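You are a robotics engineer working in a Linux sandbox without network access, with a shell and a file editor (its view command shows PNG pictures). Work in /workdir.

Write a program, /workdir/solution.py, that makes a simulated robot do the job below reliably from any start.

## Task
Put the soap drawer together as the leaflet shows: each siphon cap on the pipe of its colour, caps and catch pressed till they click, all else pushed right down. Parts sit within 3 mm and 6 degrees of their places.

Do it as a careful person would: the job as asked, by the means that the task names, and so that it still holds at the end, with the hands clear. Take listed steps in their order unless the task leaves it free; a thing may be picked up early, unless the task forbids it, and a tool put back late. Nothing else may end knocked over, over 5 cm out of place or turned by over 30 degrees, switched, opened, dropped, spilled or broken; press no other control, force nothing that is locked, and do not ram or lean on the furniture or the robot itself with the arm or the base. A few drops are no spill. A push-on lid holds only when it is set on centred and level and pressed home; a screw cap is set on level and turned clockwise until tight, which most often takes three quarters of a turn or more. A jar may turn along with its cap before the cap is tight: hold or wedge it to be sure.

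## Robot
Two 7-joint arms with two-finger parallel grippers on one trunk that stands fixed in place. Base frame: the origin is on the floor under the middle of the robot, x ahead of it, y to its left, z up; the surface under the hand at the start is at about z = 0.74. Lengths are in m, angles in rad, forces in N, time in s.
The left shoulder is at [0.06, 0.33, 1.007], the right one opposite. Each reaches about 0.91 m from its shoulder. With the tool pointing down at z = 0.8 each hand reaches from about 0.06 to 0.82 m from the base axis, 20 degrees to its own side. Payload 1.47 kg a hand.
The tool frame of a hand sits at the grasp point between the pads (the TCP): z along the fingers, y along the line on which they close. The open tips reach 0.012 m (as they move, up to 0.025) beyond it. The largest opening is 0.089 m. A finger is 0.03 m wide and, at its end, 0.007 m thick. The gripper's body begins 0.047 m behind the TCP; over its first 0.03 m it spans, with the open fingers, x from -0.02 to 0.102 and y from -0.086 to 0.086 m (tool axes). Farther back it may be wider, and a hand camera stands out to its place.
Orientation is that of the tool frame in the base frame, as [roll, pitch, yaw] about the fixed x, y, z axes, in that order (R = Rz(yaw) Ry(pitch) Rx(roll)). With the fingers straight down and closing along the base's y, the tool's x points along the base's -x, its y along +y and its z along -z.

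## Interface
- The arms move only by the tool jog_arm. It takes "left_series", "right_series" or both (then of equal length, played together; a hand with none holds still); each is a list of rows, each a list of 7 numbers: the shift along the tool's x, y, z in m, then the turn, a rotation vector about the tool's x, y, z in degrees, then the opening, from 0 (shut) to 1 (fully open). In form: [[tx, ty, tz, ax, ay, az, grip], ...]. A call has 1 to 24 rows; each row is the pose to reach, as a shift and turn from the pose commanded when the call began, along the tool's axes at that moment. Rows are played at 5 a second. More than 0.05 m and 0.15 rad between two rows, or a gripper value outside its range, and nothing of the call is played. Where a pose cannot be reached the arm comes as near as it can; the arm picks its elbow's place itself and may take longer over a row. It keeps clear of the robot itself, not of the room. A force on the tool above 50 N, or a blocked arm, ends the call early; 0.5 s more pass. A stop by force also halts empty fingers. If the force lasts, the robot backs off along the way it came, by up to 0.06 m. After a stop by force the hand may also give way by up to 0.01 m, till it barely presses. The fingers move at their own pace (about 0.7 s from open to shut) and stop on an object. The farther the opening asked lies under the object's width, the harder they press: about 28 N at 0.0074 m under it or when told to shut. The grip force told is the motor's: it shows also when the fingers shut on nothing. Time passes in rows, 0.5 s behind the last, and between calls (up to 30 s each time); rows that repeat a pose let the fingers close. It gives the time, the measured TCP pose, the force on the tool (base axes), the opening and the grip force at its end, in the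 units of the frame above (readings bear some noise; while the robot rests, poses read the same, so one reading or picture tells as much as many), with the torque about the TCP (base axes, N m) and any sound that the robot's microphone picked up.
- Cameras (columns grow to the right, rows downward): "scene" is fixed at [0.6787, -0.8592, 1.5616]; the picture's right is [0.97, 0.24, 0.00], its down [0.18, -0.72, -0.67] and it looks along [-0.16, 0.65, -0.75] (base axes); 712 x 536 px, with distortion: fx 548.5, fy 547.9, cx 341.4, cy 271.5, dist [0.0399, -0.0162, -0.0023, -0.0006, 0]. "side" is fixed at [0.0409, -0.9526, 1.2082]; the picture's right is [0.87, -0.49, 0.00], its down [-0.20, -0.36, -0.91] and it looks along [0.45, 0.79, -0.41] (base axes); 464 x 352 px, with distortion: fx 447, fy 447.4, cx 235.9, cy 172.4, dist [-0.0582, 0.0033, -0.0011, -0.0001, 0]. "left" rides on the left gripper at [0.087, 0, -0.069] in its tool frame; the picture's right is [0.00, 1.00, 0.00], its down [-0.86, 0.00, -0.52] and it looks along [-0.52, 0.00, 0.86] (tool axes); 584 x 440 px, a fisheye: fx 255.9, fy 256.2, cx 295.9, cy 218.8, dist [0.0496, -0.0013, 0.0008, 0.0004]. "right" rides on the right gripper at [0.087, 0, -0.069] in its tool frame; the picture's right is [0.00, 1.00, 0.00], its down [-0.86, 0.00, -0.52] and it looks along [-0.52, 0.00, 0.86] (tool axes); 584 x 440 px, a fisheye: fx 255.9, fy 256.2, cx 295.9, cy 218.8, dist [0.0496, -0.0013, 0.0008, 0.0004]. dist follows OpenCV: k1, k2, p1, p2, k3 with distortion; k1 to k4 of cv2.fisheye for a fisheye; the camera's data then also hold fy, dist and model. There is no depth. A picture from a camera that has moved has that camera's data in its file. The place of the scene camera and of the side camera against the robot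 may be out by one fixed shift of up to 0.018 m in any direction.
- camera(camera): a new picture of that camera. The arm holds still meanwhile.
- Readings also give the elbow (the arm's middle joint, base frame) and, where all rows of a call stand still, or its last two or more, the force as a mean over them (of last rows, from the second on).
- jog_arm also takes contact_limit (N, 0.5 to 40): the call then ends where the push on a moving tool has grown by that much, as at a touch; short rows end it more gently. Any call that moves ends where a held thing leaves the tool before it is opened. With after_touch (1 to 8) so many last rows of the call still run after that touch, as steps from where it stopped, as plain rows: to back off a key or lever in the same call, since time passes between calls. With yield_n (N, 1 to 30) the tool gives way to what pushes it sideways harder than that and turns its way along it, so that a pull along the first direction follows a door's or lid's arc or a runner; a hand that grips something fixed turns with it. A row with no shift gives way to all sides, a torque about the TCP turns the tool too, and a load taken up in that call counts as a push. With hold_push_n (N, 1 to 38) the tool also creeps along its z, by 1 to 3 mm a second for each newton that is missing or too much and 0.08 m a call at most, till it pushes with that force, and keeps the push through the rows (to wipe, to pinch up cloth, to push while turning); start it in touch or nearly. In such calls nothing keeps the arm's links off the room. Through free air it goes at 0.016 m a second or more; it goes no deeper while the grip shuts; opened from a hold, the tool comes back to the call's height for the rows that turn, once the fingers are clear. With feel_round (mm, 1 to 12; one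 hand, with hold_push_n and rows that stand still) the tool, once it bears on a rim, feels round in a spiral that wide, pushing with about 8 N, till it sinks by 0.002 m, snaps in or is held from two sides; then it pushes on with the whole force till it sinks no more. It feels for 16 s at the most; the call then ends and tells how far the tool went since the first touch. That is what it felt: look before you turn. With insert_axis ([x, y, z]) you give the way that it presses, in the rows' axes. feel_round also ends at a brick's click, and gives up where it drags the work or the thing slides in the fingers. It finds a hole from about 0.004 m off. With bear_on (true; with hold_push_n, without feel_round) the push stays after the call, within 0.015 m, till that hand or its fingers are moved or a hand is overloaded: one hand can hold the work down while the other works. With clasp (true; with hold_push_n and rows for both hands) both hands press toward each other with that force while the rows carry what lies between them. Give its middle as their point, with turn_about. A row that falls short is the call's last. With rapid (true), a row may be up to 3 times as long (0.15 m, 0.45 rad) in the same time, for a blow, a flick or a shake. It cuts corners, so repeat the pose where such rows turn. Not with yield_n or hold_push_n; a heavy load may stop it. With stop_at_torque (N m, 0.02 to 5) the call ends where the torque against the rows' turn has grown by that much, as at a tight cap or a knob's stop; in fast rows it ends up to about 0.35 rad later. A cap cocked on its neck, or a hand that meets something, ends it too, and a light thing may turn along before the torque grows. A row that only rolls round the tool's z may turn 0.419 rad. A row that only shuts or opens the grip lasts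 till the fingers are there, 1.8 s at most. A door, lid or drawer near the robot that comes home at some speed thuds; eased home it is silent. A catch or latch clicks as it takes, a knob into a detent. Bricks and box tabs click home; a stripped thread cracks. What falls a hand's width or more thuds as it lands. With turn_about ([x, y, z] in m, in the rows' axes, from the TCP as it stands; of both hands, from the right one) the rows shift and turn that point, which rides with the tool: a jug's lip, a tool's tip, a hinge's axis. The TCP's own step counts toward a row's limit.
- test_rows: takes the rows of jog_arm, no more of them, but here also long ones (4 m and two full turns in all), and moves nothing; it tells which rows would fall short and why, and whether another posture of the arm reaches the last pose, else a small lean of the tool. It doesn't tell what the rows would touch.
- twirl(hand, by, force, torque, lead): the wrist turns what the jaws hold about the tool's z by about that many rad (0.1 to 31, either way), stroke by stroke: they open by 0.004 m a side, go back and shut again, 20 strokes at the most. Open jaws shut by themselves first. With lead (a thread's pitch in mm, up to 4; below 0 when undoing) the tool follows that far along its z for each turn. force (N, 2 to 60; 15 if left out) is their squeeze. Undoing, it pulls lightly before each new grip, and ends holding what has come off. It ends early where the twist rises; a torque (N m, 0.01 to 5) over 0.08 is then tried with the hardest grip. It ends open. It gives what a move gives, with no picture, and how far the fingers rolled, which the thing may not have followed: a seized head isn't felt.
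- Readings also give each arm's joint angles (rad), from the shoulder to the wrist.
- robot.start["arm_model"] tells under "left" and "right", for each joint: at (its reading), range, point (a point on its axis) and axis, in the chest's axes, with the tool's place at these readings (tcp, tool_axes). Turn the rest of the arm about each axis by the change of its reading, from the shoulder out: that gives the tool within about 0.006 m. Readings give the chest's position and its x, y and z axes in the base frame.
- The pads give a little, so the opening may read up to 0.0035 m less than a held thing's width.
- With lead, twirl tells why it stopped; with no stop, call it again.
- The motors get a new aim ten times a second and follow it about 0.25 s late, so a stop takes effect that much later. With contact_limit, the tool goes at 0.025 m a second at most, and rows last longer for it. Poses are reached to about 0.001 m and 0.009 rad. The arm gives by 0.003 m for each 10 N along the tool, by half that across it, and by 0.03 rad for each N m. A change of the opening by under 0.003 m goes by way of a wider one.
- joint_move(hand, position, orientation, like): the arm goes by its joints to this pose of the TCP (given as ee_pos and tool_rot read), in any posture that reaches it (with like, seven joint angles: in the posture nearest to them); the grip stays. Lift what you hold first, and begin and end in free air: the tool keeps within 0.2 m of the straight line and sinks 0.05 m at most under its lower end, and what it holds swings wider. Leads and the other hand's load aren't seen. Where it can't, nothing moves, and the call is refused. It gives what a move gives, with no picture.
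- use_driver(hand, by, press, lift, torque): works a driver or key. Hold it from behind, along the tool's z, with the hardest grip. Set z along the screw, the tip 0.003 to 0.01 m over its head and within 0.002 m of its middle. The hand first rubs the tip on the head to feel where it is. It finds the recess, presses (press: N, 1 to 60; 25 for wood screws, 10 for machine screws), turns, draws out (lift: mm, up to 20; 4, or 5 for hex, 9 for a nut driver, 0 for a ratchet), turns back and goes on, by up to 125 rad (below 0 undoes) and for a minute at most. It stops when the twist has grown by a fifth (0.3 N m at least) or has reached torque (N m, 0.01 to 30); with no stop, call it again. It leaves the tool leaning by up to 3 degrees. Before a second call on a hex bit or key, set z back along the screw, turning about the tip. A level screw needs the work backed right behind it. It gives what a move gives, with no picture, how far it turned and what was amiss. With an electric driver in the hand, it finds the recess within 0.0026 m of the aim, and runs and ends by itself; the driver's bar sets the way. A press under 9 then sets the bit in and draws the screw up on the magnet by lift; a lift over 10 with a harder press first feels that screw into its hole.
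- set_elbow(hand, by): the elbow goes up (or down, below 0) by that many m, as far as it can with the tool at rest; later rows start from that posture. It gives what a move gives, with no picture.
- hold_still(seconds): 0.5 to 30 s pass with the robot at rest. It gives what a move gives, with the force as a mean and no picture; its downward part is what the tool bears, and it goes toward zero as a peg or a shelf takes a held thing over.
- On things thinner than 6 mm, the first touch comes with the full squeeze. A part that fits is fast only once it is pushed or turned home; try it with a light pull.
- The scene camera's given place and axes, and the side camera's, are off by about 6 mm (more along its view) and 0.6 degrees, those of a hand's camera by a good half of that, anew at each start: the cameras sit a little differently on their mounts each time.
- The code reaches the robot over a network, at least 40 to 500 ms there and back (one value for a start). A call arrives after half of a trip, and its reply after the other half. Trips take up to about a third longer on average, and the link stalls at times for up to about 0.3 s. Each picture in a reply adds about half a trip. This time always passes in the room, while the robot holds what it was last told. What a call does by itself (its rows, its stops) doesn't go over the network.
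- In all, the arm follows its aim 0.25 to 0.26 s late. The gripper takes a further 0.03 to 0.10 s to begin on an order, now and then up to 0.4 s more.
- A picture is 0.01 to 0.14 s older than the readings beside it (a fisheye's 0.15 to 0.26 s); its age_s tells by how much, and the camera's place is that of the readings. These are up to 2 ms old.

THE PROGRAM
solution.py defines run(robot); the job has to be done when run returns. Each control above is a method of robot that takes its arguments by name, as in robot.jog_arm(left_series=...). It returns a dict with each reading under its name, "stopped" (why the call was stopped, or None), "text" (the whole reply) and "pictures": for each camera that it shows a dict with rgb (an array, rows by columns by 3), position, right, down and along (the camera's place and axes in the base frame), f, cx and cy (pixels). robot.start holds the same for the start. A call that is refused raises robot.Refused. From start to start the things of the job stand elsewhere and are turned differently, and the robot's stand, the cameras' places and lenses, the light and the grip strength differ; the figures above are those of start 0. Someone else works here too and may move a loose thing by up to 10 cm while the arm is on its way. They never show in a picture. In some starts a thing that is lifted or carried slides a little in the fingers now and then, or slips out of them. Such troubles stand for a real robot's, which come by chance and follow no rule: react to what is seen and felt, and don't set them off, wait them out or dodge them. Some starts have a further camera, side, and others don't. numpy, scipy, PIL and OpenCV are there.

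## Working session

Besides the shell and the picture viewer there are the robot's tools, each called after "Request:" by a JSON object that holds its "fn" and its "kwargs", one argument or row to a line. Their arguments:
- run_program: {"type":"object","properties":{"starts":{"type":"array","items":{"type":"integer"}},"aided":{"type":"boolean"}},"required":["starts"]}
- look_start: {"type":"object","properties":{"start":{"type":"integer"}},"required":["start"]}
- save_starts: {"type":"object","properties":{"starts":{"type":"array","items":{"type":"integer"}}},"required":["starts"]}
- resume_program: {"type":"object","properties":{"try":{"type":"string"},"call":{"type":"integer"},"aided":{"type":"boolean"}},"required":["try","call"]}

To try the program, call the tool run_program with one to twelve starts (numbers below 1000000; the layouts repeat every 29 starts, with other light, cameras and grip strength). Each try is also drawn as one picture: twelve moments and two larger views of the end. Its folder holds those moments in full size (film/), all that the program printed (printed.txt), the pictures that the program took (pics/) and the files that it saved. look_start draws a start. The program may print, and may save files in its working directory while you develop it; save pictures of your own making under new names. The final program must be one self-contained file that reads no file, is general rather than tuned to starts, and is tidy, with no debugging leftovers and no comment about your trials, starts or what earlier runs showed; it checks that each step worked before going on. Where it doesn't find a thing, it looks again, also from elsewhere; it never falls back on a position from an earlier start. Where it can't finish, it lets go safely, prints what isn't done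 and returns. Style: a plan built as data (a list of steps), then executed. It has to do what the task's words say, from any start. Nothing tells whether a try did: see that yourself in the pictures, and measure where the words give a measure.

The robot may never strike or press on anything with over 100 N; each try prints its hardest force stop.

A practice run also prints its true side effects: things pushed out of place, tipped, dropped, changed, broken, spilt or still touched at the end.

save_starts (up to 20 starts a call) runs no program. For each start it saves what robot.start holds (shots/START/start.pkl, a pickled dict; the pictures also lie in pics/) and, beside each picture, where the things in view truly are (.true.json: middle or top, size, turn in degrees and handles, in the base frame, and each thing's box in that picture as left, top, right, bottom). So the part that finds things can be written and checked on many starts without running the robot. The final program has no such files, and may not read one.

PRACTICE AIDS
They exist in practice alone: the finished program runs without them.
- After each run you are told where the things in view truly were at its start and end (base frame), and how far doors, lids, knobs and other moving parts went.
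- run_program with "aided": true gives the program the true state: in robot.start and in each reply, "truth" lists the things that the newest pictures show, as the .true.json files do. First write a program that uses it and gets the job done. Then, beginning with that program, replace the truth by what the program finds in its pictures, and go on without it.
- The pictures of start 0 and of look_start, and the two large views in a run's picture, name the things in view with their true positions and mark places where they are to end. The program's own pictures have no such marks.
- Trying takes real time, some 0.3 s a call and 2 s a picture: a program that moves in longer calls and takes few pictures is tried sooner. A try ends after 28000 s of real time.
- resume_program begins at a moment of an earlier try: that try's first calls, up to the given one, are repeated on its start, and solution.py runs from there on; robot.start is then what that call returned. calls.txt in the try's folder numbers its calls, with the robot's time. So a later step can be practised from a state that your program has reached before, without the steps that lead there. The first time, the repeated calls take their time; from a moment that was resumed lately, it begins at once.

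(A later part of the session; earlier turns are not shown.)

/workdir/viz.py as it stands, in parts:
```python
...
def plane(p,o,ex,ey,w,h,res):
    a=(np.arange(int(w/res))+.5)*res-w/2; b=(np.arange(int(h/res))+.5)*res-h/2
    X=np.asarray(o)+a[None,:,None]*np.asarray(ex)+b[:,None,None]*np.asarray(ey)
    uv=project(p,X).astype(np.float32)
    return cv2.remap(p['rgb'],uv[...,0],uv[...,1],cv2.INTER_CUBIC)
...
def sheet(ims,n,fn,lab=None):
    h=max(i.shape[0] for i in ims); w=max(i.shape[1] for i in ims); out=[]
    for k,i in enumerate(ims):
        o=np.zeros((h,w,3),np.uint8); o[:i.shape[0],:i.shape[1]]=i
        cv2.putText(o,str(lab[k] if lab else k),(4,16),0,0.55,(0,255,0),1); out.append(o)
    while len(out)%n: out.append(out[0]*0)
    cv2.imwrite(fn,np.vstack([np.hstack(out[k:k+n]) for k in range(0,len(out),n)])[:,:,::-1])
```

```bash
cd /workdir; ls runs; for d in runs/00[5-9]* runs/01*; do grep -a "^T start\|^T scene" $d/printed.txt; done; cat runs/005*/printed.txt | cut -c1-900
```

```text
003_start1
004_start1
005_start1
005_start3
005_start4
005_start5
005_start6
005_start7
T start 0.0 0.0 17:54:05
T scene 69.8 34.3 17:55:15
T start 0.0 0.0 17:54:05
T scene 69.9 31.9 17:55:15
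T start 0.0 0.0 17:54:05
T scene 76.8 38.9 17:55:22
T start 0.0 0.0 17:54:52
T scene 60.5 30.1 17:55:52
T start 0.0 0.0 17:54:04
T scene 63.5 29.2 17:55:07
T start 0.0 0.0 17:54:57
T scene 66.5 32.6 17:56:03
T start 0.0 0.0 17:54:05
T moved 2.9 3.0 17:54:08
T still5 7.0 8.8 17:54:12
T joint 13.4 14.5 17:54:18
time: 14.5
left_ee_pos: [0.3928, -0.001, 1.0594]
left_tool_rot: [-3.136, 0.897, 1.944]
left_force: [1.0, 0.2, -0.1]
left_moment: [0.01, 0.03, -0.04]
left_opening: 0.089
left_grip_force: 0.1
left_joint angles: [0.258, -0.504, 0.377, 2.508, 1.236, 0.623, 1.723]
left_elbow: [-0.0397, 0.3377, 1.2864]
right_ee_pos: [0.4497, -0.1511, 0.9527]
right_tool_rot: [3.142, 0.0, -3.142]
right_force: [0.5, 1.4, -0.9]
right_moment: [-0.01, 0.01, -0.01]
right_opening: 0.0889
right_grip_force: 0.1
right_joint angles: [0.993, -0.138, -0.541, 2.213, -0.082, 1.049, -2.644]
right_elbow: [0.0809, -0.3414, 1.3014]
chest position: [-0.0001, -0.0, 1.007]
chest axes: [[1.0, 0.0, -0.0001], [0.0, 1.0, 0.0], [0.0001, 0.0, 1.0]]
T joint 19.5 19.4 17:54:24
T grip 20.5 20.4 17:54:25
T pic 24.2 20.4 17:54:29
T pic 27.4 20.4 17:54:32
T grip 28.8 22.4 17:54:34
T pic 31.2 22.4 17:54:36
T pic 33.8 22.4 17:54:39
T grip 35.1 24.3 17:54:40
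T pic 38.0 24.3 17:54:43
T pic 40.8 24.3 17:54:46
T grip 42.0 26.2 17:54:47
T pic 46.0 26.2 17:54:51
T pic 48.7 26.2 17:54:53
T grip 50.4 28.2 17:54:55
T pic 53.2 28.2 17:54:58
T pic 55.7 28.2 17:55:00
T joint 57.8 31.4 17:55:03
T grip 60.1 32.4 17:55:05
T pic 62.7 32.4 17:55:07
T grip 63.8 34.3 17:55:09
T pic 66.2 34.3 17:55:11
{'stopped': None, 'text': 'right hand would fall short: row 1 (row 1: the arm is stretched; short by 0.235 m and 0.0 rad; no clear posture reaches the last pose from here)', 'right hand would fall short': 'row 1 (row 1: the arm is stretched; short by 0.235 m and 0.0 rad; no clear posture reaches the last pose from here)', 'pictures': {}}
T test 67.1 34.3 17:55:12
T scene 69.8 34.3 17:55:15
T start 0.0 0.0 17:54:05
T moved 4.0 3.6 17:54:09
T still5 8.1 9.2 17:54:13
T joint 16.2 15.8 17:54:21
time: 15.8
left_ee_pos: [0.3926, -0.0014, 1.06]
left_tool_rot: [3.14, 0.899, 1.941]
left_force: [0.0, 0.2, 0.8]
left_moment: [-0.02, -0.03, -0.01]
left_opening: 0.0885
left_grip_force: 0.0
left_joint angles: [0.271, -0.504, 0.372, 2.51, 1.237, 0.613, 1.721]
left_elbow: [-0.0393, 0.34, 1.2881]
right_ee_pos: [0.45, -0.1502, 0.9491]
right_tool_rot: [3.141, 0.002, 3.139]
right_force: [-0.2, 0.9, -0.3]
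right_moment: [0.01, 0.03, -0.02]
right_opening: 0.0889
right_grip_force: 0.1
right_joint angles: [1.56, -0.244, -1.066, 2.213, -0.246, 1.059, -2.512]
right_elbow: [0.1034, -0.378, 1.2983]
chest position: [-0.0001, 0.0, 1.0069]
chest axes: [[1.0, 0.0, 0.0], [0.0, 1.0, 0.0], [0.0, 0.0, 1.0]]
T joint 22.1 20.5 17:54:27
T grip 23.0 21.3 17:54:28
T pic 27.2 21.3 17:54:32
T pic 29.6 21.3 17:54:34
T grip 30.9 22.8 17:54:35
T pic 33.1 22.8 17:54:38
T pic 35.9 22.8 17:54:41
T grip 37.2 24.1 17:54:42
T pic 39.2 24.1 17:54:44
T pic 42.0 24.1 17:54:47
T grip 43.1 25.5 17:54:48
T pic 46.0 25.5 17:54:51
T pic 48.7 25.5 17:54:53
T grip 50.0 26.8 17:54:55
T pic 53.5 26.8 17:54:58
T pic 55.9 26.8 17:55:01
T joint 58.7 29.6 17:55:03
T grip 59.7 30.4 17:55:04
T pic 62.0 30.4 17:55:07
T grip 63.5 31.9 17:55:08
T pic 66.6 31.9 17:55:11
{'stopped': None, 'text': 'right hand would fall short: row 1 (row 1: the arm is stretched; short by 0.237 m and 0.0 rad; no clear posture reaches the last pose from here)', 'right hand would fall short': 'row 1 (row 1: the arm is stretched; short by 0.237 m and 0.0 rad; no clear posture reaches the last pose from here)', 'pictures': {}}
T test 67.5 31.9 17:55:12
T scene 69.9 31.9 17:55:15
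T start 0.0 0.0 17:54:05
T moved 3.7 3.3 17:54:09
T still5 8.7 9.1 17:54:14
T joint 15.0 15.2 17:54:20
time: 15.2
left_ee_pos: [0.3925, -0.001, 1.0594]
left_tool_rot: [3.141, 0.902, 1.942]
left_force: [-0.6, 0.1, -0.6]
left_moment: [0.02, 0.01, 0.0]
left_opening: 0.0888
left_grip_force: 0.1
left_joint angles: [0.248, -0.508, 0.389, 2.512, 1.255, 0.623, 1.707]
left_elbow: [-0.0427, 0.3348, 1.287]
right_ee_pos: [0.4498, -0.1503, 0.9496]
right_tool_rot: [-3.142, 0.0, 3.14]
right_force: [0.2, 0.3, -0.4]
right_moment: [0.0, 0.0, 0.0]
right_opening: 0.0888
right_grip_force: 0.1
right_joint angles: [1.569, -0.25, -1.073, 2.213, -0.251, 1.063, -2.508]
right_elbow: [0.1058, -0.379, 1.2941]
chest position: [-0.0001, 0.0001, 1.0072]
chest axes: [[1.0, 0.0, 0.0], [0.0, 1.0, 0.0], [0.0, 0.0, 1.0]]
T joint 21.0 20.2 17:54:26
T grip 22.3 21.2 17:54:28
T pic 26.6 21.2 17:54:32
T pic 29.9 21.2 17:54:35
T grip 31.9 23.8 17:54:37
T pic 34.4 23.8 17:54:40
T pic 37.7 23.8 17:54:43
T grip 39.2 26.5 17:54:45
T pic 42.8 26.5 17:54:48
T pic 45.7 26.5 17:54:51
T grip 47.4 29.0 17:54:53
T pic 49.7 29.0 17:54:55
T pic 52.6 29.0 17:54:58
T grip 54.0 31.3 17:54:59
T pic 56.3 31.3 17:55:02
T pic 59.3 31.3 17:55:05
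T joint 63.6 35.2 17:55:09
T grip 65.0 36.3 17:55:10
T pic 67.4 36.3 17:55:13
T grip 70.7 38.9 17:55:16
T pic 73.5 38.9 17:55:19
{'stopped': None, 'text': 'right hand would fall short: row 1 (row 1: the arm is stretched; short by 0.235 m and 0.0 rad; no clear posture reaches the last pose from here)', 'right hand would fall short': 'row 1 (row 1: the arm is stretched; short by 0.235 m and 0.0 rad; no clear posture reaches the last pose from here)', 'pictures': {}}
T test 74.4 38.9 17:55:20
T scene 76.8 38.9 17:55:22
T start 0.0 0.0 17:54:52
T moved 3.6 3.0 17:54:56
T still5 8.4 8.6 17:55:00
T joint 14.5 14.6 17:55:07
time: 14.6
left_ee_pos: [0.3926, -0.0012, 1.0595]
left_tool_rot: [3.14, 0.897, 1.939]
left_force: [-0.4, -0.5, 0.4]
left_moment: [-0.01, 0.02, -0.02]
left_opening: 0.0888
left_grip_force: 0.1
left_joint angles: [0.234, -0.51, 0.4, 2.508, 1.246, 0.632, 1.716]
left_elbow: [-0.043, 0.332, 1.2888]
right_ee_pos: [0.4501, -0.1493, 0.949]
right_tool_rot: [-3.141, 0.0, 3.14]
right_force: [0.6, -0.5, -1.0]
right_moment: [0.02, 0.01, 0.02]
right_opening: 0.0889
right_grip_force: 0.1
right_joint angles: [-1.306, 0.45, 1.871, 2.196, -0.476, 1.136, -2.328]
right_elbow: [0.1394, -0.425, 1.278]
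chest position: [0.0, -0.0001, 1.0069]
chest axes: [[1.0, 0.0, 0.0], [0.0, 1.0, 0.0], [0.0, 0.0, 1.0]]
T joint 19.3 19.1 17:55:11
T grip 20.1 19.8 17:55:12
T pic 23.3 19.8 17:55:15
T pic 25.9 19.8 17:55:18
T grip 27.4 21.3 17:55:19
T pic 29.5 21.3 17:55:22
T pic 31.5 21.3 17:55:24
T grip 32.7 22.5 17:55:25
T pic 34.6 22.5 17:55:27
T pic 36.8 22.5 17:55:29
T grip 38.0 23.9 17:55:30
T pic 40.1 23.9 17:55:32
T pic 42.1 23.9 17:55:34
T grip 43.6 25.2 17:55:36
T pic 46.5 25.2 17:55:39
T pic 48.7 25.2 17:55:41
T joint 51.2 27.8 17:55:43
T grip 51.9 28.6 17:55:44
T pic 53.9 28.6 17:55:46
T grip 55.3 30.1 17:55:47
T pic 57.4 30.1 17:55:49
{'stopped': None, 'text': 'right hand would fall short: row 1 (row 1: the arm is stretched; short by 0.237 m and 0.0 rad; no clear posture reaches the last pose from here)', 'right hand would fall short': 'row 1 (row 1: the arm is stretched; short by 0.237 m and 0.0 rad; no clear posture reaches the last pose from here)', 'pictures': {}}
T test 58.5 30.1 17:55:50
T scene 60.5 30.1 17:55:52
T start 0.0 0.0 17:54:04
T moved 3.6 2.9 17:54:07
T still5 8.9 8.4 17:54:13
T joint 15.2 14.4 17:54:19
time: 14.4
left_ee_pos: [0.3918, -0.0011, 1.0599]
left_tool_rot: [-3.14, 0.901, 1.943]
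left_force: [0.7, -0.4, -0.4]
left_moment: [-0.01, -0.01, -0.02]
left_opening: 0.0886
left_grip_force: 0.1
left_joint angles: [0.237, -0.513, 0.396, 2.512, 1.253, 0.632, 1.712]
left_elbow: [-0.0411, 0.3353, 1.287]
right_ee_pos: [0.4494, -0.1508, 0.951]
right_tool_rot: [3.142, 0.002, 3.14]
right_force: [-0.5, -0.2, 0.0]
right_moment: [0.01, -0.02, -0.03]
right_opening: 0.0888
right_grip_force: 0.1
right_joint angles: [1.555, -0.251, -1.059, 2.211, -0.251, 1.068, -2.508]
right_elbow: [0.1064, -0.3779, 1.2973]
chest position: [0.0, 0.0, 1.0069]
chest axes: [[1.0, 0.0, 0.0], [0.0, 1.0, 0.0], [0.0, 0.0, 1.0]]
T joint 20.2 19.1 17:54:24
T grip 21.1 19.8 17:54:25
T pic 24.7 19.8 17:54:29
T pic 27.7 19.8 17:54:32
T grip 28.8 21.1 17:54:33
T pic 31.3 21.1 17:54:35
T pic 33.3 21.1 17:54:37
T grip 34.4 22.3 17:54:38
T pic 36.8 22.3 17:54:41
T pic 39.5 22.3 17:54:43
T grip 40.4 23.4 17:54:44
T pic 43.0 23.4 17:54:47
T pic 45.0 23.4 17:54:49
T grip 46.2 24.5 17:54:50
T pic 48.5 24.5 17:54:52
T pic 50.3 24.5 17:54:54
T joint 53.2 27.0 17:54:57
T grip 55.0 27.8 17:54:59
T pic 57.1 27.8 17:55:01
T grip 58.3 29.2 17:55:02
T pic 60.5 29.2 17:55:04
{'stopped': None, 'text': 'right hand would fall short: row 1 (row 1: the arm is stretched; short by 0.236 m and 0.0 rad; no clear posture reaches the last pose from here)', 'right hand would fall short': 'row 1 (row 1: the arm is stretched; short by 0.236 m and 0.0 rad; no clear posture reaches the last pose from here)', 'pictures': {}}
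T test 61.0 29.2 17:55:05
T scene 63.5 29.2 17:55:07
T start 0.0 0.0 17:54:57
T moved 3.5 3.4 17:55:00
T still5 8.3 9.1 17:55:05
T joint 15.5 15.1 17:55:12
time: 15.1
left_ee_pos: [0.3919, -0.0008, 1.0597]
left_tool_rot: [3.141, 0.902, 1.941]
left_force: [0.6, 0.8, 0.2]
left_moment: [-0.03, 0.03, -0.02]
left_opening: 0.0891
left_grip_force: 0.1
left_joint angles: [0.251, -0.511, 0.386, 2.512, 1.25, 0.625, 1.71]
left_elbow: [-0.0433, 0.3353, 1.2864]
right_ee_pos: [0.4521, -0.1516, 0.9494]
right_tool_rot: [3.142, 0.002, 3.14]
right_force: [-1.2, 0.1, 0.7]
right_moment: [-0.05, 0.03, 0.02]
right_opening: 0.0887
right_grip_force: 0.1
right_joint angles: [1.908, -0.564, -1.302, 2.18, -0.588, 1.194, -2.248]
right_elbow: [0.1549, -0.451, 1.2617]
chest position: [-0.0, 0.0, 1.0071]
chest axes: [[1.0, 0.0, 0.0], [0.0, 1.0, 0.0], [0.0, 0.0, 1.0]]
T joint 21.7 20.2 17:55:19
T grip 23.6 21.0 17:55:20
T pic 26.1 21.0 17:55:23
T pic 29.0 21.0 17:55:26
T grip 30.3 22.6 17:55:27
T pic 32.6 22.6 17:55:29
T pic 35.1 22.6 17:55:32
T grip 36.5 24.1 17:55:33
T pic 38.6 24.1 17:55:35
T pic 40.8 24.1 17:55:38
T grip 41.9 25.5 17:55:39
T pic 44.7 25.5 17:55:42
T pic 46.9 25.5 17:55:44
T grip 48.0 27.0 17:55:45
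T pic 50.4 27.0 17:55:47
T pic 52.6 27.0 17:55:49
T joint 55.7 30.1 17:55:53
T grip 56.6 31.0 17:55:53
T pic 59.7 31.0 17:55:57
T grip 61.2 32.6 17:55:58
T pic 63.6 32.6 17:56:00
{'stopped': None, 'text': 'right hand would fall short: row 1 (row 1: the arm is stretched; short by 0.236 m and 0.0 rad; no clear posture reaches the last pose from here)', 'right hand would fall short': 'row 1 (row 1: the arm is stretched; short by 0.236 m and 0.0 rad; no clear posture reaches the last pose from here)', 'pictures': {}}
T test 64.3 32.6 17:56:01
T scene 66.5 32.6 17:56:03grep: runs/01*/printed.txt: No such file or directory
```

```bash
cd /workdir
python3 -c "
from viz import *
P=pickle.load(open('runs/005_start1/pics.pkl','rb'))
for p in P[:-1]: print(p['cam'],p['read']['right_opening'],p['read']['right_ee_pos'],p['read']['right_tool_rot'])
from scipy.spatial.transform import Rotation as Rot
ims=[]
for i in (0,4,8,10):
    p=P[i]; t=np.array(p['read']['right_ee_pos']); R=Rot.from_euler('xyz',p['read']['right_tool_rot']).as_matrix()
    ex=R[:,1] if i<10 else R[:,0]
    im=plane(p,t-R[:,2]*0.08,ex,R[:,2],0.2 if i<10 else 0.3,0.24,0.0003)
    im=np.ascontiguousarray((255*(im/255.)**0.6).astype(np.uint8)); h,w=im.shape[:2]
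    for k in range(-7,8): 
        x=int(w/2+k*0.02/0.0003); cv2.line(im,(x,0),(x,h),(255,0,0) if k==0 else (0,120,255),1)
    for k in range(-10,3): 
        y=int(h/2+(0.08+k*0.02)/0.0003); cv2.line(im,(0,y),(w,y),(255,0,0) if k==0 else (0,120,255),1)
    ims.append(im)
cv2.imwrite('v/a.png',np.vstack([np.hstack([ims[0],ims[1],ims[2][:,:334]*0]),np.hstack([ims[2],ims[3]])[:,:1666]][::1] if 0 else [np.hstack([ims[0],ims[1],ims[2][:,:334]*0])[:,:1660],np.hstack([ims[2],ims[3]])[:,:1660]])[:,:,::-1])
"
```

```text
left 0.0889 [0.4509, -0.1496, 0.9509] [-3.14, 0.0, -1.194]
right 0.0889 [0.4509, -0.1496, 0.9509] [-3.14, 0.0, -1.194]
left 0.062 [0.4508, -0.1498, 0.9508] [-3.14, 0.0, -1.194]
right 0.062 [0.4508, -0.1498, 0.9508] [-3.14, 0.0, -1.194]
left 0.0359 [0.4508, -0.1498, 0.9508] [-3.14, 0.0, -1.194]
right 0.0359 [0.4508, -0.1498, 0.9508] [-3.14, 0.0, -1.194]
left 0.0126 [0.4508, -0.1498, 0.9508] [-3.14, 0.0, -1.194]
right 0.0126 [0.4508, -0.1498, 0.9508] [-3.14, 0.0, -1.194]
left 0.0002 [0.4508, -0.1497, 0.9508] [-3.14, 0.0, -1.194]
right 0.0002 [0.4508, -0.1497, 0.9508] [-3.14, 0.0, -1.194]
left 0.0002 [0.4501, -0.1494, 0.9492] [3.135, 0.002, -2.765]
left 0.089 [0.4501, -0.1496, 0.9494] [3.137, 0.004, -2.765]
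```

View /workdir/v/a.png

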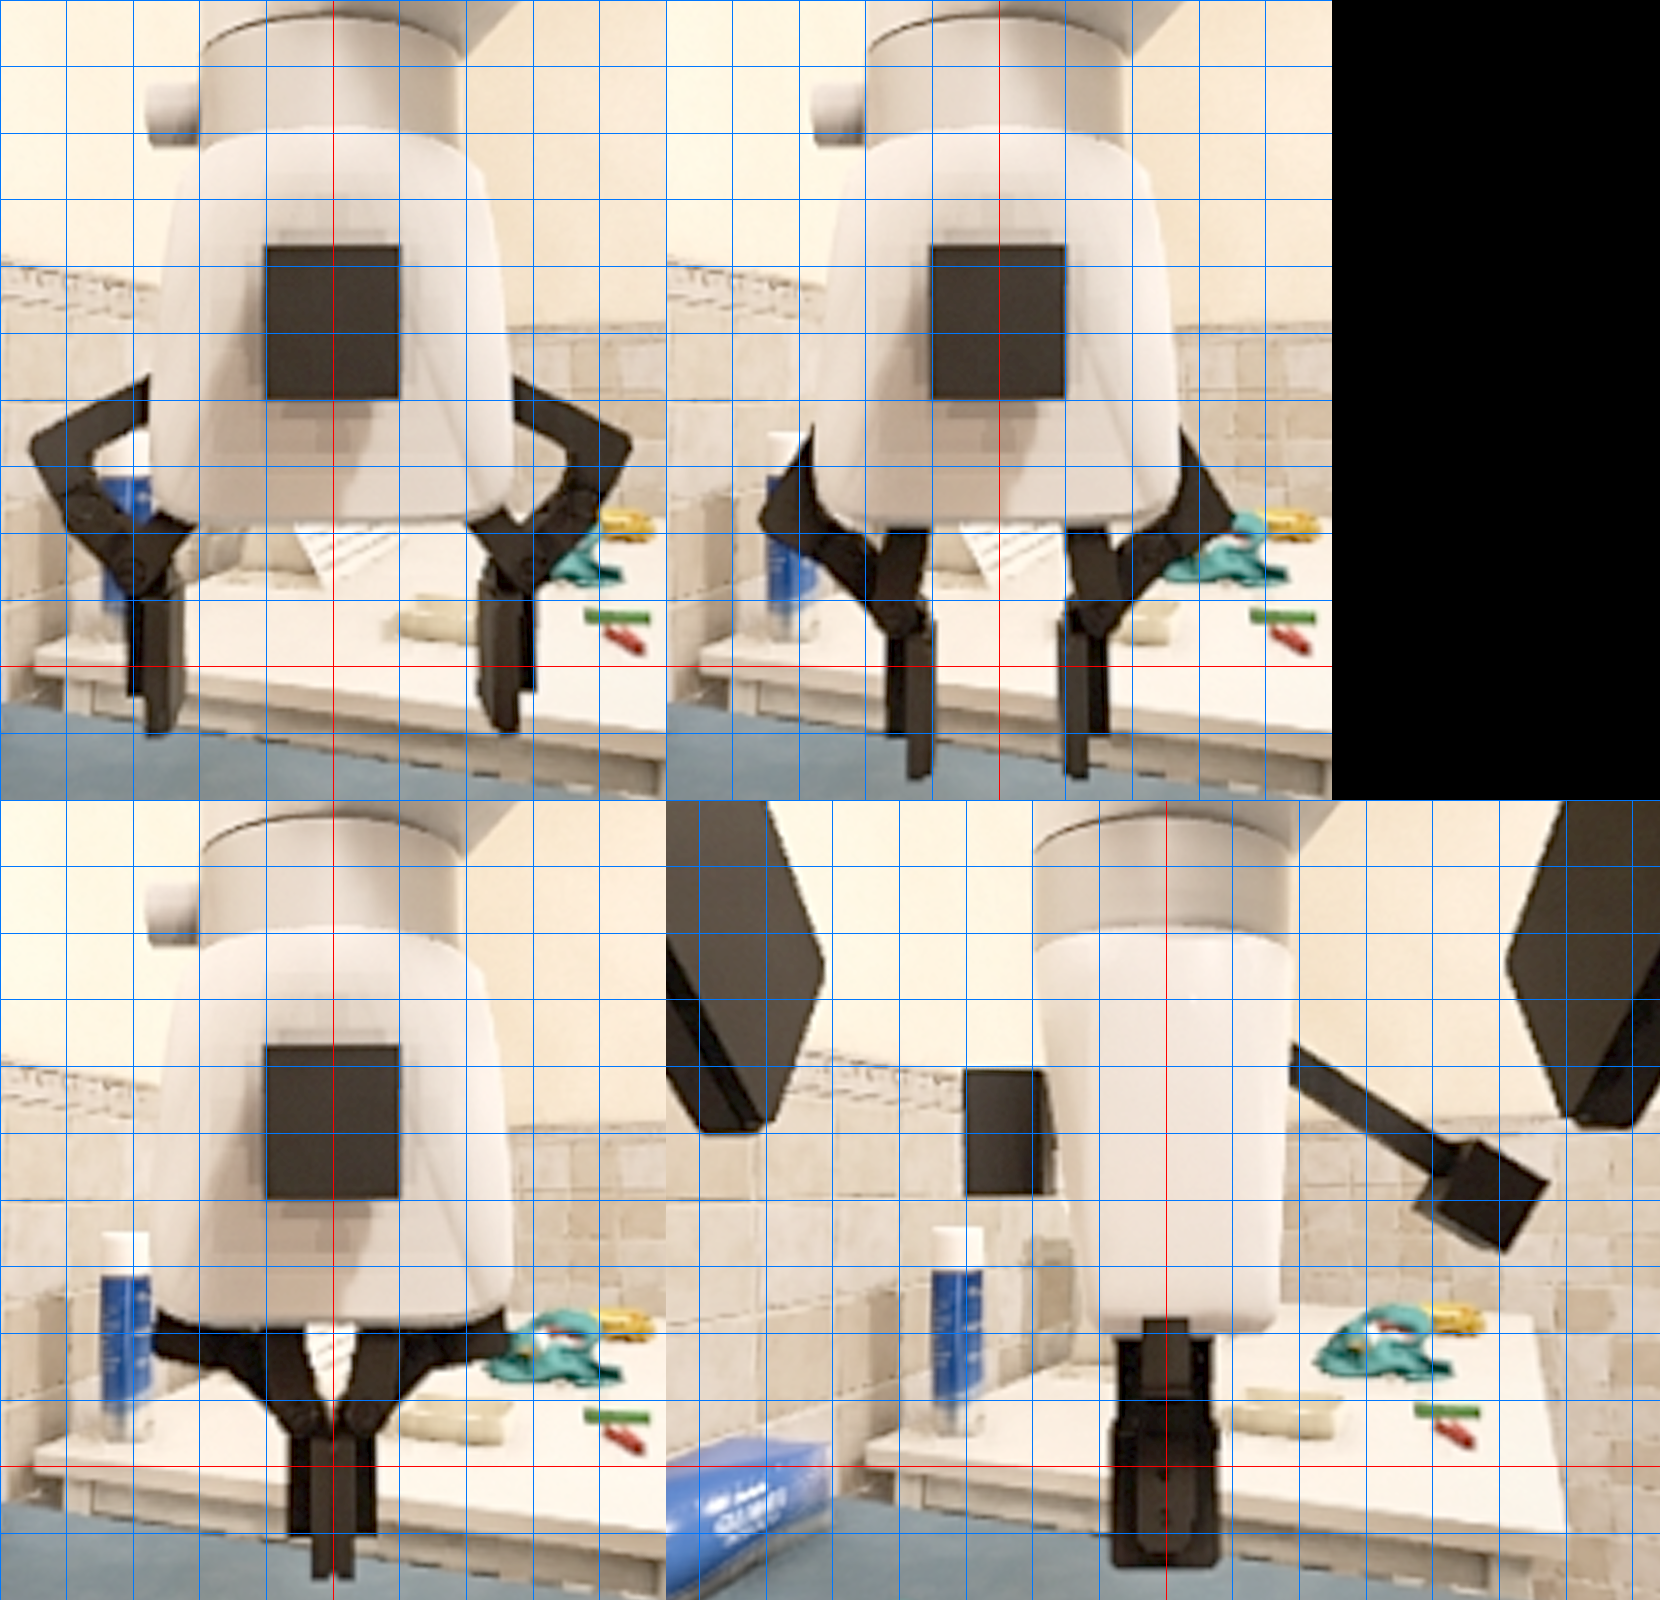

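```bash
cd /workdir; mkdir -p src; cat > src/10_geom.py <<'E'

# ---------------------------------------------------------------- geometry

X, Y, Z = np.eye(3)


def unit(v):
    v = np.asarray(v, float)
    return v / (np.linalg.norm(v, axis=-1, keepdims=True) + 1e-12)


def turn(rotvec):
    return cv2.Rodrigues(np.asarray(rotvec, float))[0]


def turn_of(matrix):
    return Rotation.from_matrix(matrix).as_rotvec()


def pose(position=(0, 0, 0), rotation=None):
    frame = np.eye(4)
    frame[:3, 3] = position
    if rotation is not None:
        frame[:3, :3] = rotation
    return frame


def inverse(frame):
    back = frame[:3, :3].T
    return pose(-back @ frame[:3, 3], back)


def carry(frame, points):
    return np.asarray(points) @ frame[:3, :3].T + frame[:3, 3]


def shifted(frame, shift):
    return pose(frame[:3, 3] + shift, frame[:3, :3])


def twist(six):
    return pose(six[:3], turn(six[3:]))


def twist_of(frame):
    return np.r_[frame[:3, 3], turn_of(frame[:3, :3])]


def gap(a, b):
    """Distance and angle between two frames."""
    cosine = (np.trace(a[:3, :3].T @ b[:3, :3]) - 1) / 2
    return np.linalg.norm(a[:3, 3] - b[:3, 3]), np.arccos(np.clip(cosine, -1, 1))


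def between(a, b, share):
    swing = turn_of(a[:3, :3].T @ b[:3, :3])
    return pose(a[:3, 3] + share * (b[:3, 3] - a[:3, 3]), a[:3, :3] @ turn(share * swing))


class Boxes:
    """A set of oriented boxes, for clearance and lines of sight."""

    def __init__(self, middle, axes, half):
        self.middle, self.axes, self.half = middle, axes, half

    @staticmethod
    def spanning(spans):
        spans = np.asarray(spans, float).reshape(-1, 3, 2)
        return Boxes(spans.mean(2), np.tile(np.eye(3), (len(spans), 1, 1)),
                     np.abs(spans[:, :, 1] - spans[:, :, 0]) / 2)

    @staticmethod
    def joined(sets):
        sets = list(sets) or [Boxes.spanning([])]
        return Boxes(*(np.concatenate([getattr(s, key) for s in sets])
                       for key in ("middle", "axes", "half")))

    def at(self, frame):
        return Boxes(carry(frame, self.middle), frame[:3, :3] @ self.axes, self.half)

    def grown(self, by):
        return Boxes(self.middle, self.axes, self.half + by)

    def lowest(self):
        return (self.middle[:, 2] - (np.abs(self.axes[:, 2]) * self.half).sum(1)).min()

    def clearance(self, other, far=0.03):
        """Least gap to the other set by separating axes, at most `far`; below 0 they overlap."""
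        apart = other.middle[None] - self.middle[:, None]
        mine = np.einsum("aij,aj->ai", np.abs(self.axes), self.half)
        theirs = np.einsum("aij,aj->ai", np.abs(other.axes), other.half)
        a, b = np.nonzero((np.abs(apart) < mine[:, None] + theirs[None] + far).all(2))
        if not len(a):
            return far
        u, v = self.axes[a].transpose(0, 2, 1), other.axes[b].transpose(0, 2, 1)
        crossed = np.cross(u[:, :, None], v[:, None]).reshape(-1, 9, 3)
        lines = unit(np.concatenate([u, v, crossed + 1e-7 * u[:, :1]], 1))
        reach = np.abs(lines @ apart[a, b][:, :, None])
        reach -= np.abs(lines @ self.axes[a]) @ self.half[a][:, :, None]
        reach -= np.abs(lines @ other.axes[b]) @ other.half[b][:, :, None]
        return min(far, reach.max(1).min())

    def hide(self, eye, points):
        """Which points lie behind a box as seen from the eye."""
        start = np.einsum("bi,bij->bj", eye - self.middle, self.axes)[:, None]
        way = (points - eye) @ self.axes
        way[np.abs(way) < 1e-9] = 1e-9
        middle, spread = -start / way, self.half[:, None] / np.abs(way)
        enter, leave = (middle - spread).max(2), (middle + spread).min(2)
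        return ((enter < leave) & (enter > 0) & (enter < 1)).any(0)


class Prism:
    """A convex outline drawn out along one axis (given in mm)."""

    def __init__(self, outline, axis, low, high, colour=None, drawn=True):
        flat = np.asarray(outline, float) / 1000
        if cv2.contourArea((flat * 1000).astype(np.float32), True) < 0:
            flat = flat[::-1]
        along = np.eye(3)[axis]
        ring = flat @ np.roll(np.eye(3), -axis - 1, 0)[:2]
        low, high = sorted((low / 1000, high / 1000))
        sides = unit(np.cross(np.roll(ring, -1, 0) - ring, along))
        self.colour, self.drawn = colour, drawn
        self.corners = np.concatenate([ring + low * along, ring + high * along])
        self.normals = np.concatenate([sides, [-along, along]])
        self.offsets = np.r_[(sides * ring).sum(1), -low, high]
        self.edges = []
        for k, (here, ahead) in enumerate(zip(ring, np.roll(ring, -1, 0))):
            self.edges += [(here + low * along, ahead + low * along, sides[k], -along),
                           (here + high * along, ahead + high * along, sides[k], along),
                           (here + low * along, here + high * along, sides[k], sides[k - 1])]

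    def holds(self, points):
        return (points @ self.normals.T < self.offsets).all(1)

    def hides(self, eye, points):
        room = self.offsets - self.normals @ eye
        closing = (points - eye) @ self.normals.T
        closing[np.abs(closing) < 1e-12] = 1e-12
        crossing = room / closing
        enter = np.where(closing < 0, crossing, 0).max(1)
        return enter < np.where(closing > 0, crossing, 1).min(1).clip(max=1)


def block(x, y, z, **more):
    return Prism([(x[0], y[0]), (x[1], y[0]), (x[1], y[1]), (x[0], y[1])], 2, *z, **more)


def rounded(x, y, radius, steps=3):
    """The outline of a rectangle with round corners."""
    centres = [(x[1] - radius, y[1] - radius), (x[0] + radius, y[1] - radius),
               (x[0] + radius, y[0] + radius), (x[1] - radius, y[0] + radius)]
    return [(cx + radius * np.cos(a), cy + radius * np.sin(a))
            for k, (cx, cy) in enumerate(centres)
            for a in (k + np.arange(steps + 1) / steps) * np.pi / 2]


def drum(centre, radius, z, **more):
    angles = np.arange(24) * np.pi / 12
    return Prism(np.add(centre, radius * np.c_[np.cos(angles), np.sin(angles)]), 2, *z, **more)


def plate(length, height, chamfer):
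    """The outline of an upright plate whose lower corners are cut off."""
    return [(-length / 2, height), (-length / 2, chamfer), (chamfer - length / 2, 0),
            (length / 2 - chamfer, 0), (length / 2, chamfer), (length / 2, height)]


class Shape:
    """A thing's form: its prisms, points along its outer edges, and boxes round the prisms."""

    def __init__(self, colour, prisms, spacing=3.0):
        self.colour, self.prisms = colour, prisms
        self.corners = np.concatenate([p.corners for p in prisms])
        self.boxes = Boxes.spanning([np.c_[p.corners.min(0), p.corners.max(0)] for p in prisms])
        self.middle = (self.corners.min(0) + self.corners.max(0)) / 2
        rows, colours = [], []
        for prism in (p for p in prisms if p.drawn):
            for start, end, one, other in prism.edges:
                count = max(1, round(np.linalg.norm(end - start) * 1000 / spacing))
                for share in (np.arange(count) + 0.5) / count:
                    rows.append((start + share * (end - start), unit(end - start), one, other))
                    colours.append(prism.colour or colour)
        points, tangents, ones, others = np.array(rows).transpose(1, 0, 2)
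        free = np.ones(len(points), bool)
        outward, sideways = unit(ones + others), unit(ones - others)
        for step in (outward, sideways, -sideways):
            for prism in prisms:
                free &= ~prism.holds(points + 2e-4 * step + 2e-5 * outward)
        self.points, self.tangents = points[free], tangents[free]
        self.ones, self.others, self.outward = ones[free], others[free], outward[free]
        self.colours = np.array(colours)[free]
        self.sharp = (self.ones * self.others).sum(1) < 0.5

    def edges_from(self, eye):
        """The edge points in sight from the eye, and which of them lie on an outline."""
        sight = eye - self.points
        one, other = (self.ones * sight).sum(1) > 0, (self.others * sight).sum(1) > 0
        outline = one != other
        seen = np.nonzero(outline | (one & other & self.sharp))[0]
        probes = self.points[seen] + 4e-4 * self.outward[seen]
        hidden = np.zeros(len(seen), bool)
        for prism in self.prisms:
            hidden |= prism.hides(eye, probes)
        return seen[~hidden], outline[seen[~hidden]]
E
cat > src/00_head.py <<'E'
"""Puts the soap drawer together as its leaflet shows, with two arms and their hand cameras."""

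import itertools
from dataclasses import dataclass

import cv2
import numpy as np
from scipy.spatial.transform import Rotation
E
cat > grid.py <<'E'
from viz import *
def gridded(p,T,o,ex,ey,w,h,res,step=0.01,gamma=1.0):
    """T: body pose; o,ex,ey in body frame (m); image y runs along -ey"""
    R=T[:3,:3]; o=np.array(o,float); ex=np.array(ex,float); ey=np.array(ey,float)
    im=plane(p,R@o+T[:3,3],R@ex,-R@ey,w,h,res); im=np.ascontiguousarray((255*(im/255.)**gamma).astype(np.uint8))
    H,W=im.shape[:2]; ox=o@ex; oy=o@ey; ov=im.copy()
    for k in range(int(np.ceil((ox-w/2)/step)),int((ox+w/2)/step)+1):
        x=int(round((k*step-ox+w/2)/res-.5)); cv2.line(ov,(x,0),(x,H),(255,0,0) if k==0 else (0,200,255),1); cv2.putText(im,f'{k*step*1000:.0f}',(x-8,H-4),0,0.38,(255,0,255),1); cv2.putText(ov,f'{k*step*1000:.0f}',(x-8,H-4),0,0.38,(255,0,255),1)
    for k in range(int(np.ceil((oy-h/2)/step)),int(np.floor((oy+h/2)/step))+1):
        y=int(round((oy+h/2-k*step)/res-.5)); cv2.line(ov,(0,y),(W,y),(255,0,0) if k==0 else (0,200,255),1); cv2.putText(im,f'{k*step*1000:.0f}',(0,y+4),0,0.38,(255,0,255),1); cv2.putText(ov,f'{k*step*1000:.0f}',(0,y+4),0,0.38,(255,0,255),1)
    return cv2.addWeighted(im,0.6,ov,0.4,0)
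E
python3 -c "
exec(open('src/00_head.py').read()+open('src/10_geom.py').read())
from grid import *
P=pickle.load(open('runs/004_start1/pics.pkl','rb'))
T=pose([0.515,0.066,0.74],turn([0,0,np.radians(-99)]))
sheet([gridded(P[9],T,[0,0,z],X,Y,0.2,0.26,0.00022) for z in (0.052,0.003)],2,'v/a.png')
"
```

```text
(no output)
```

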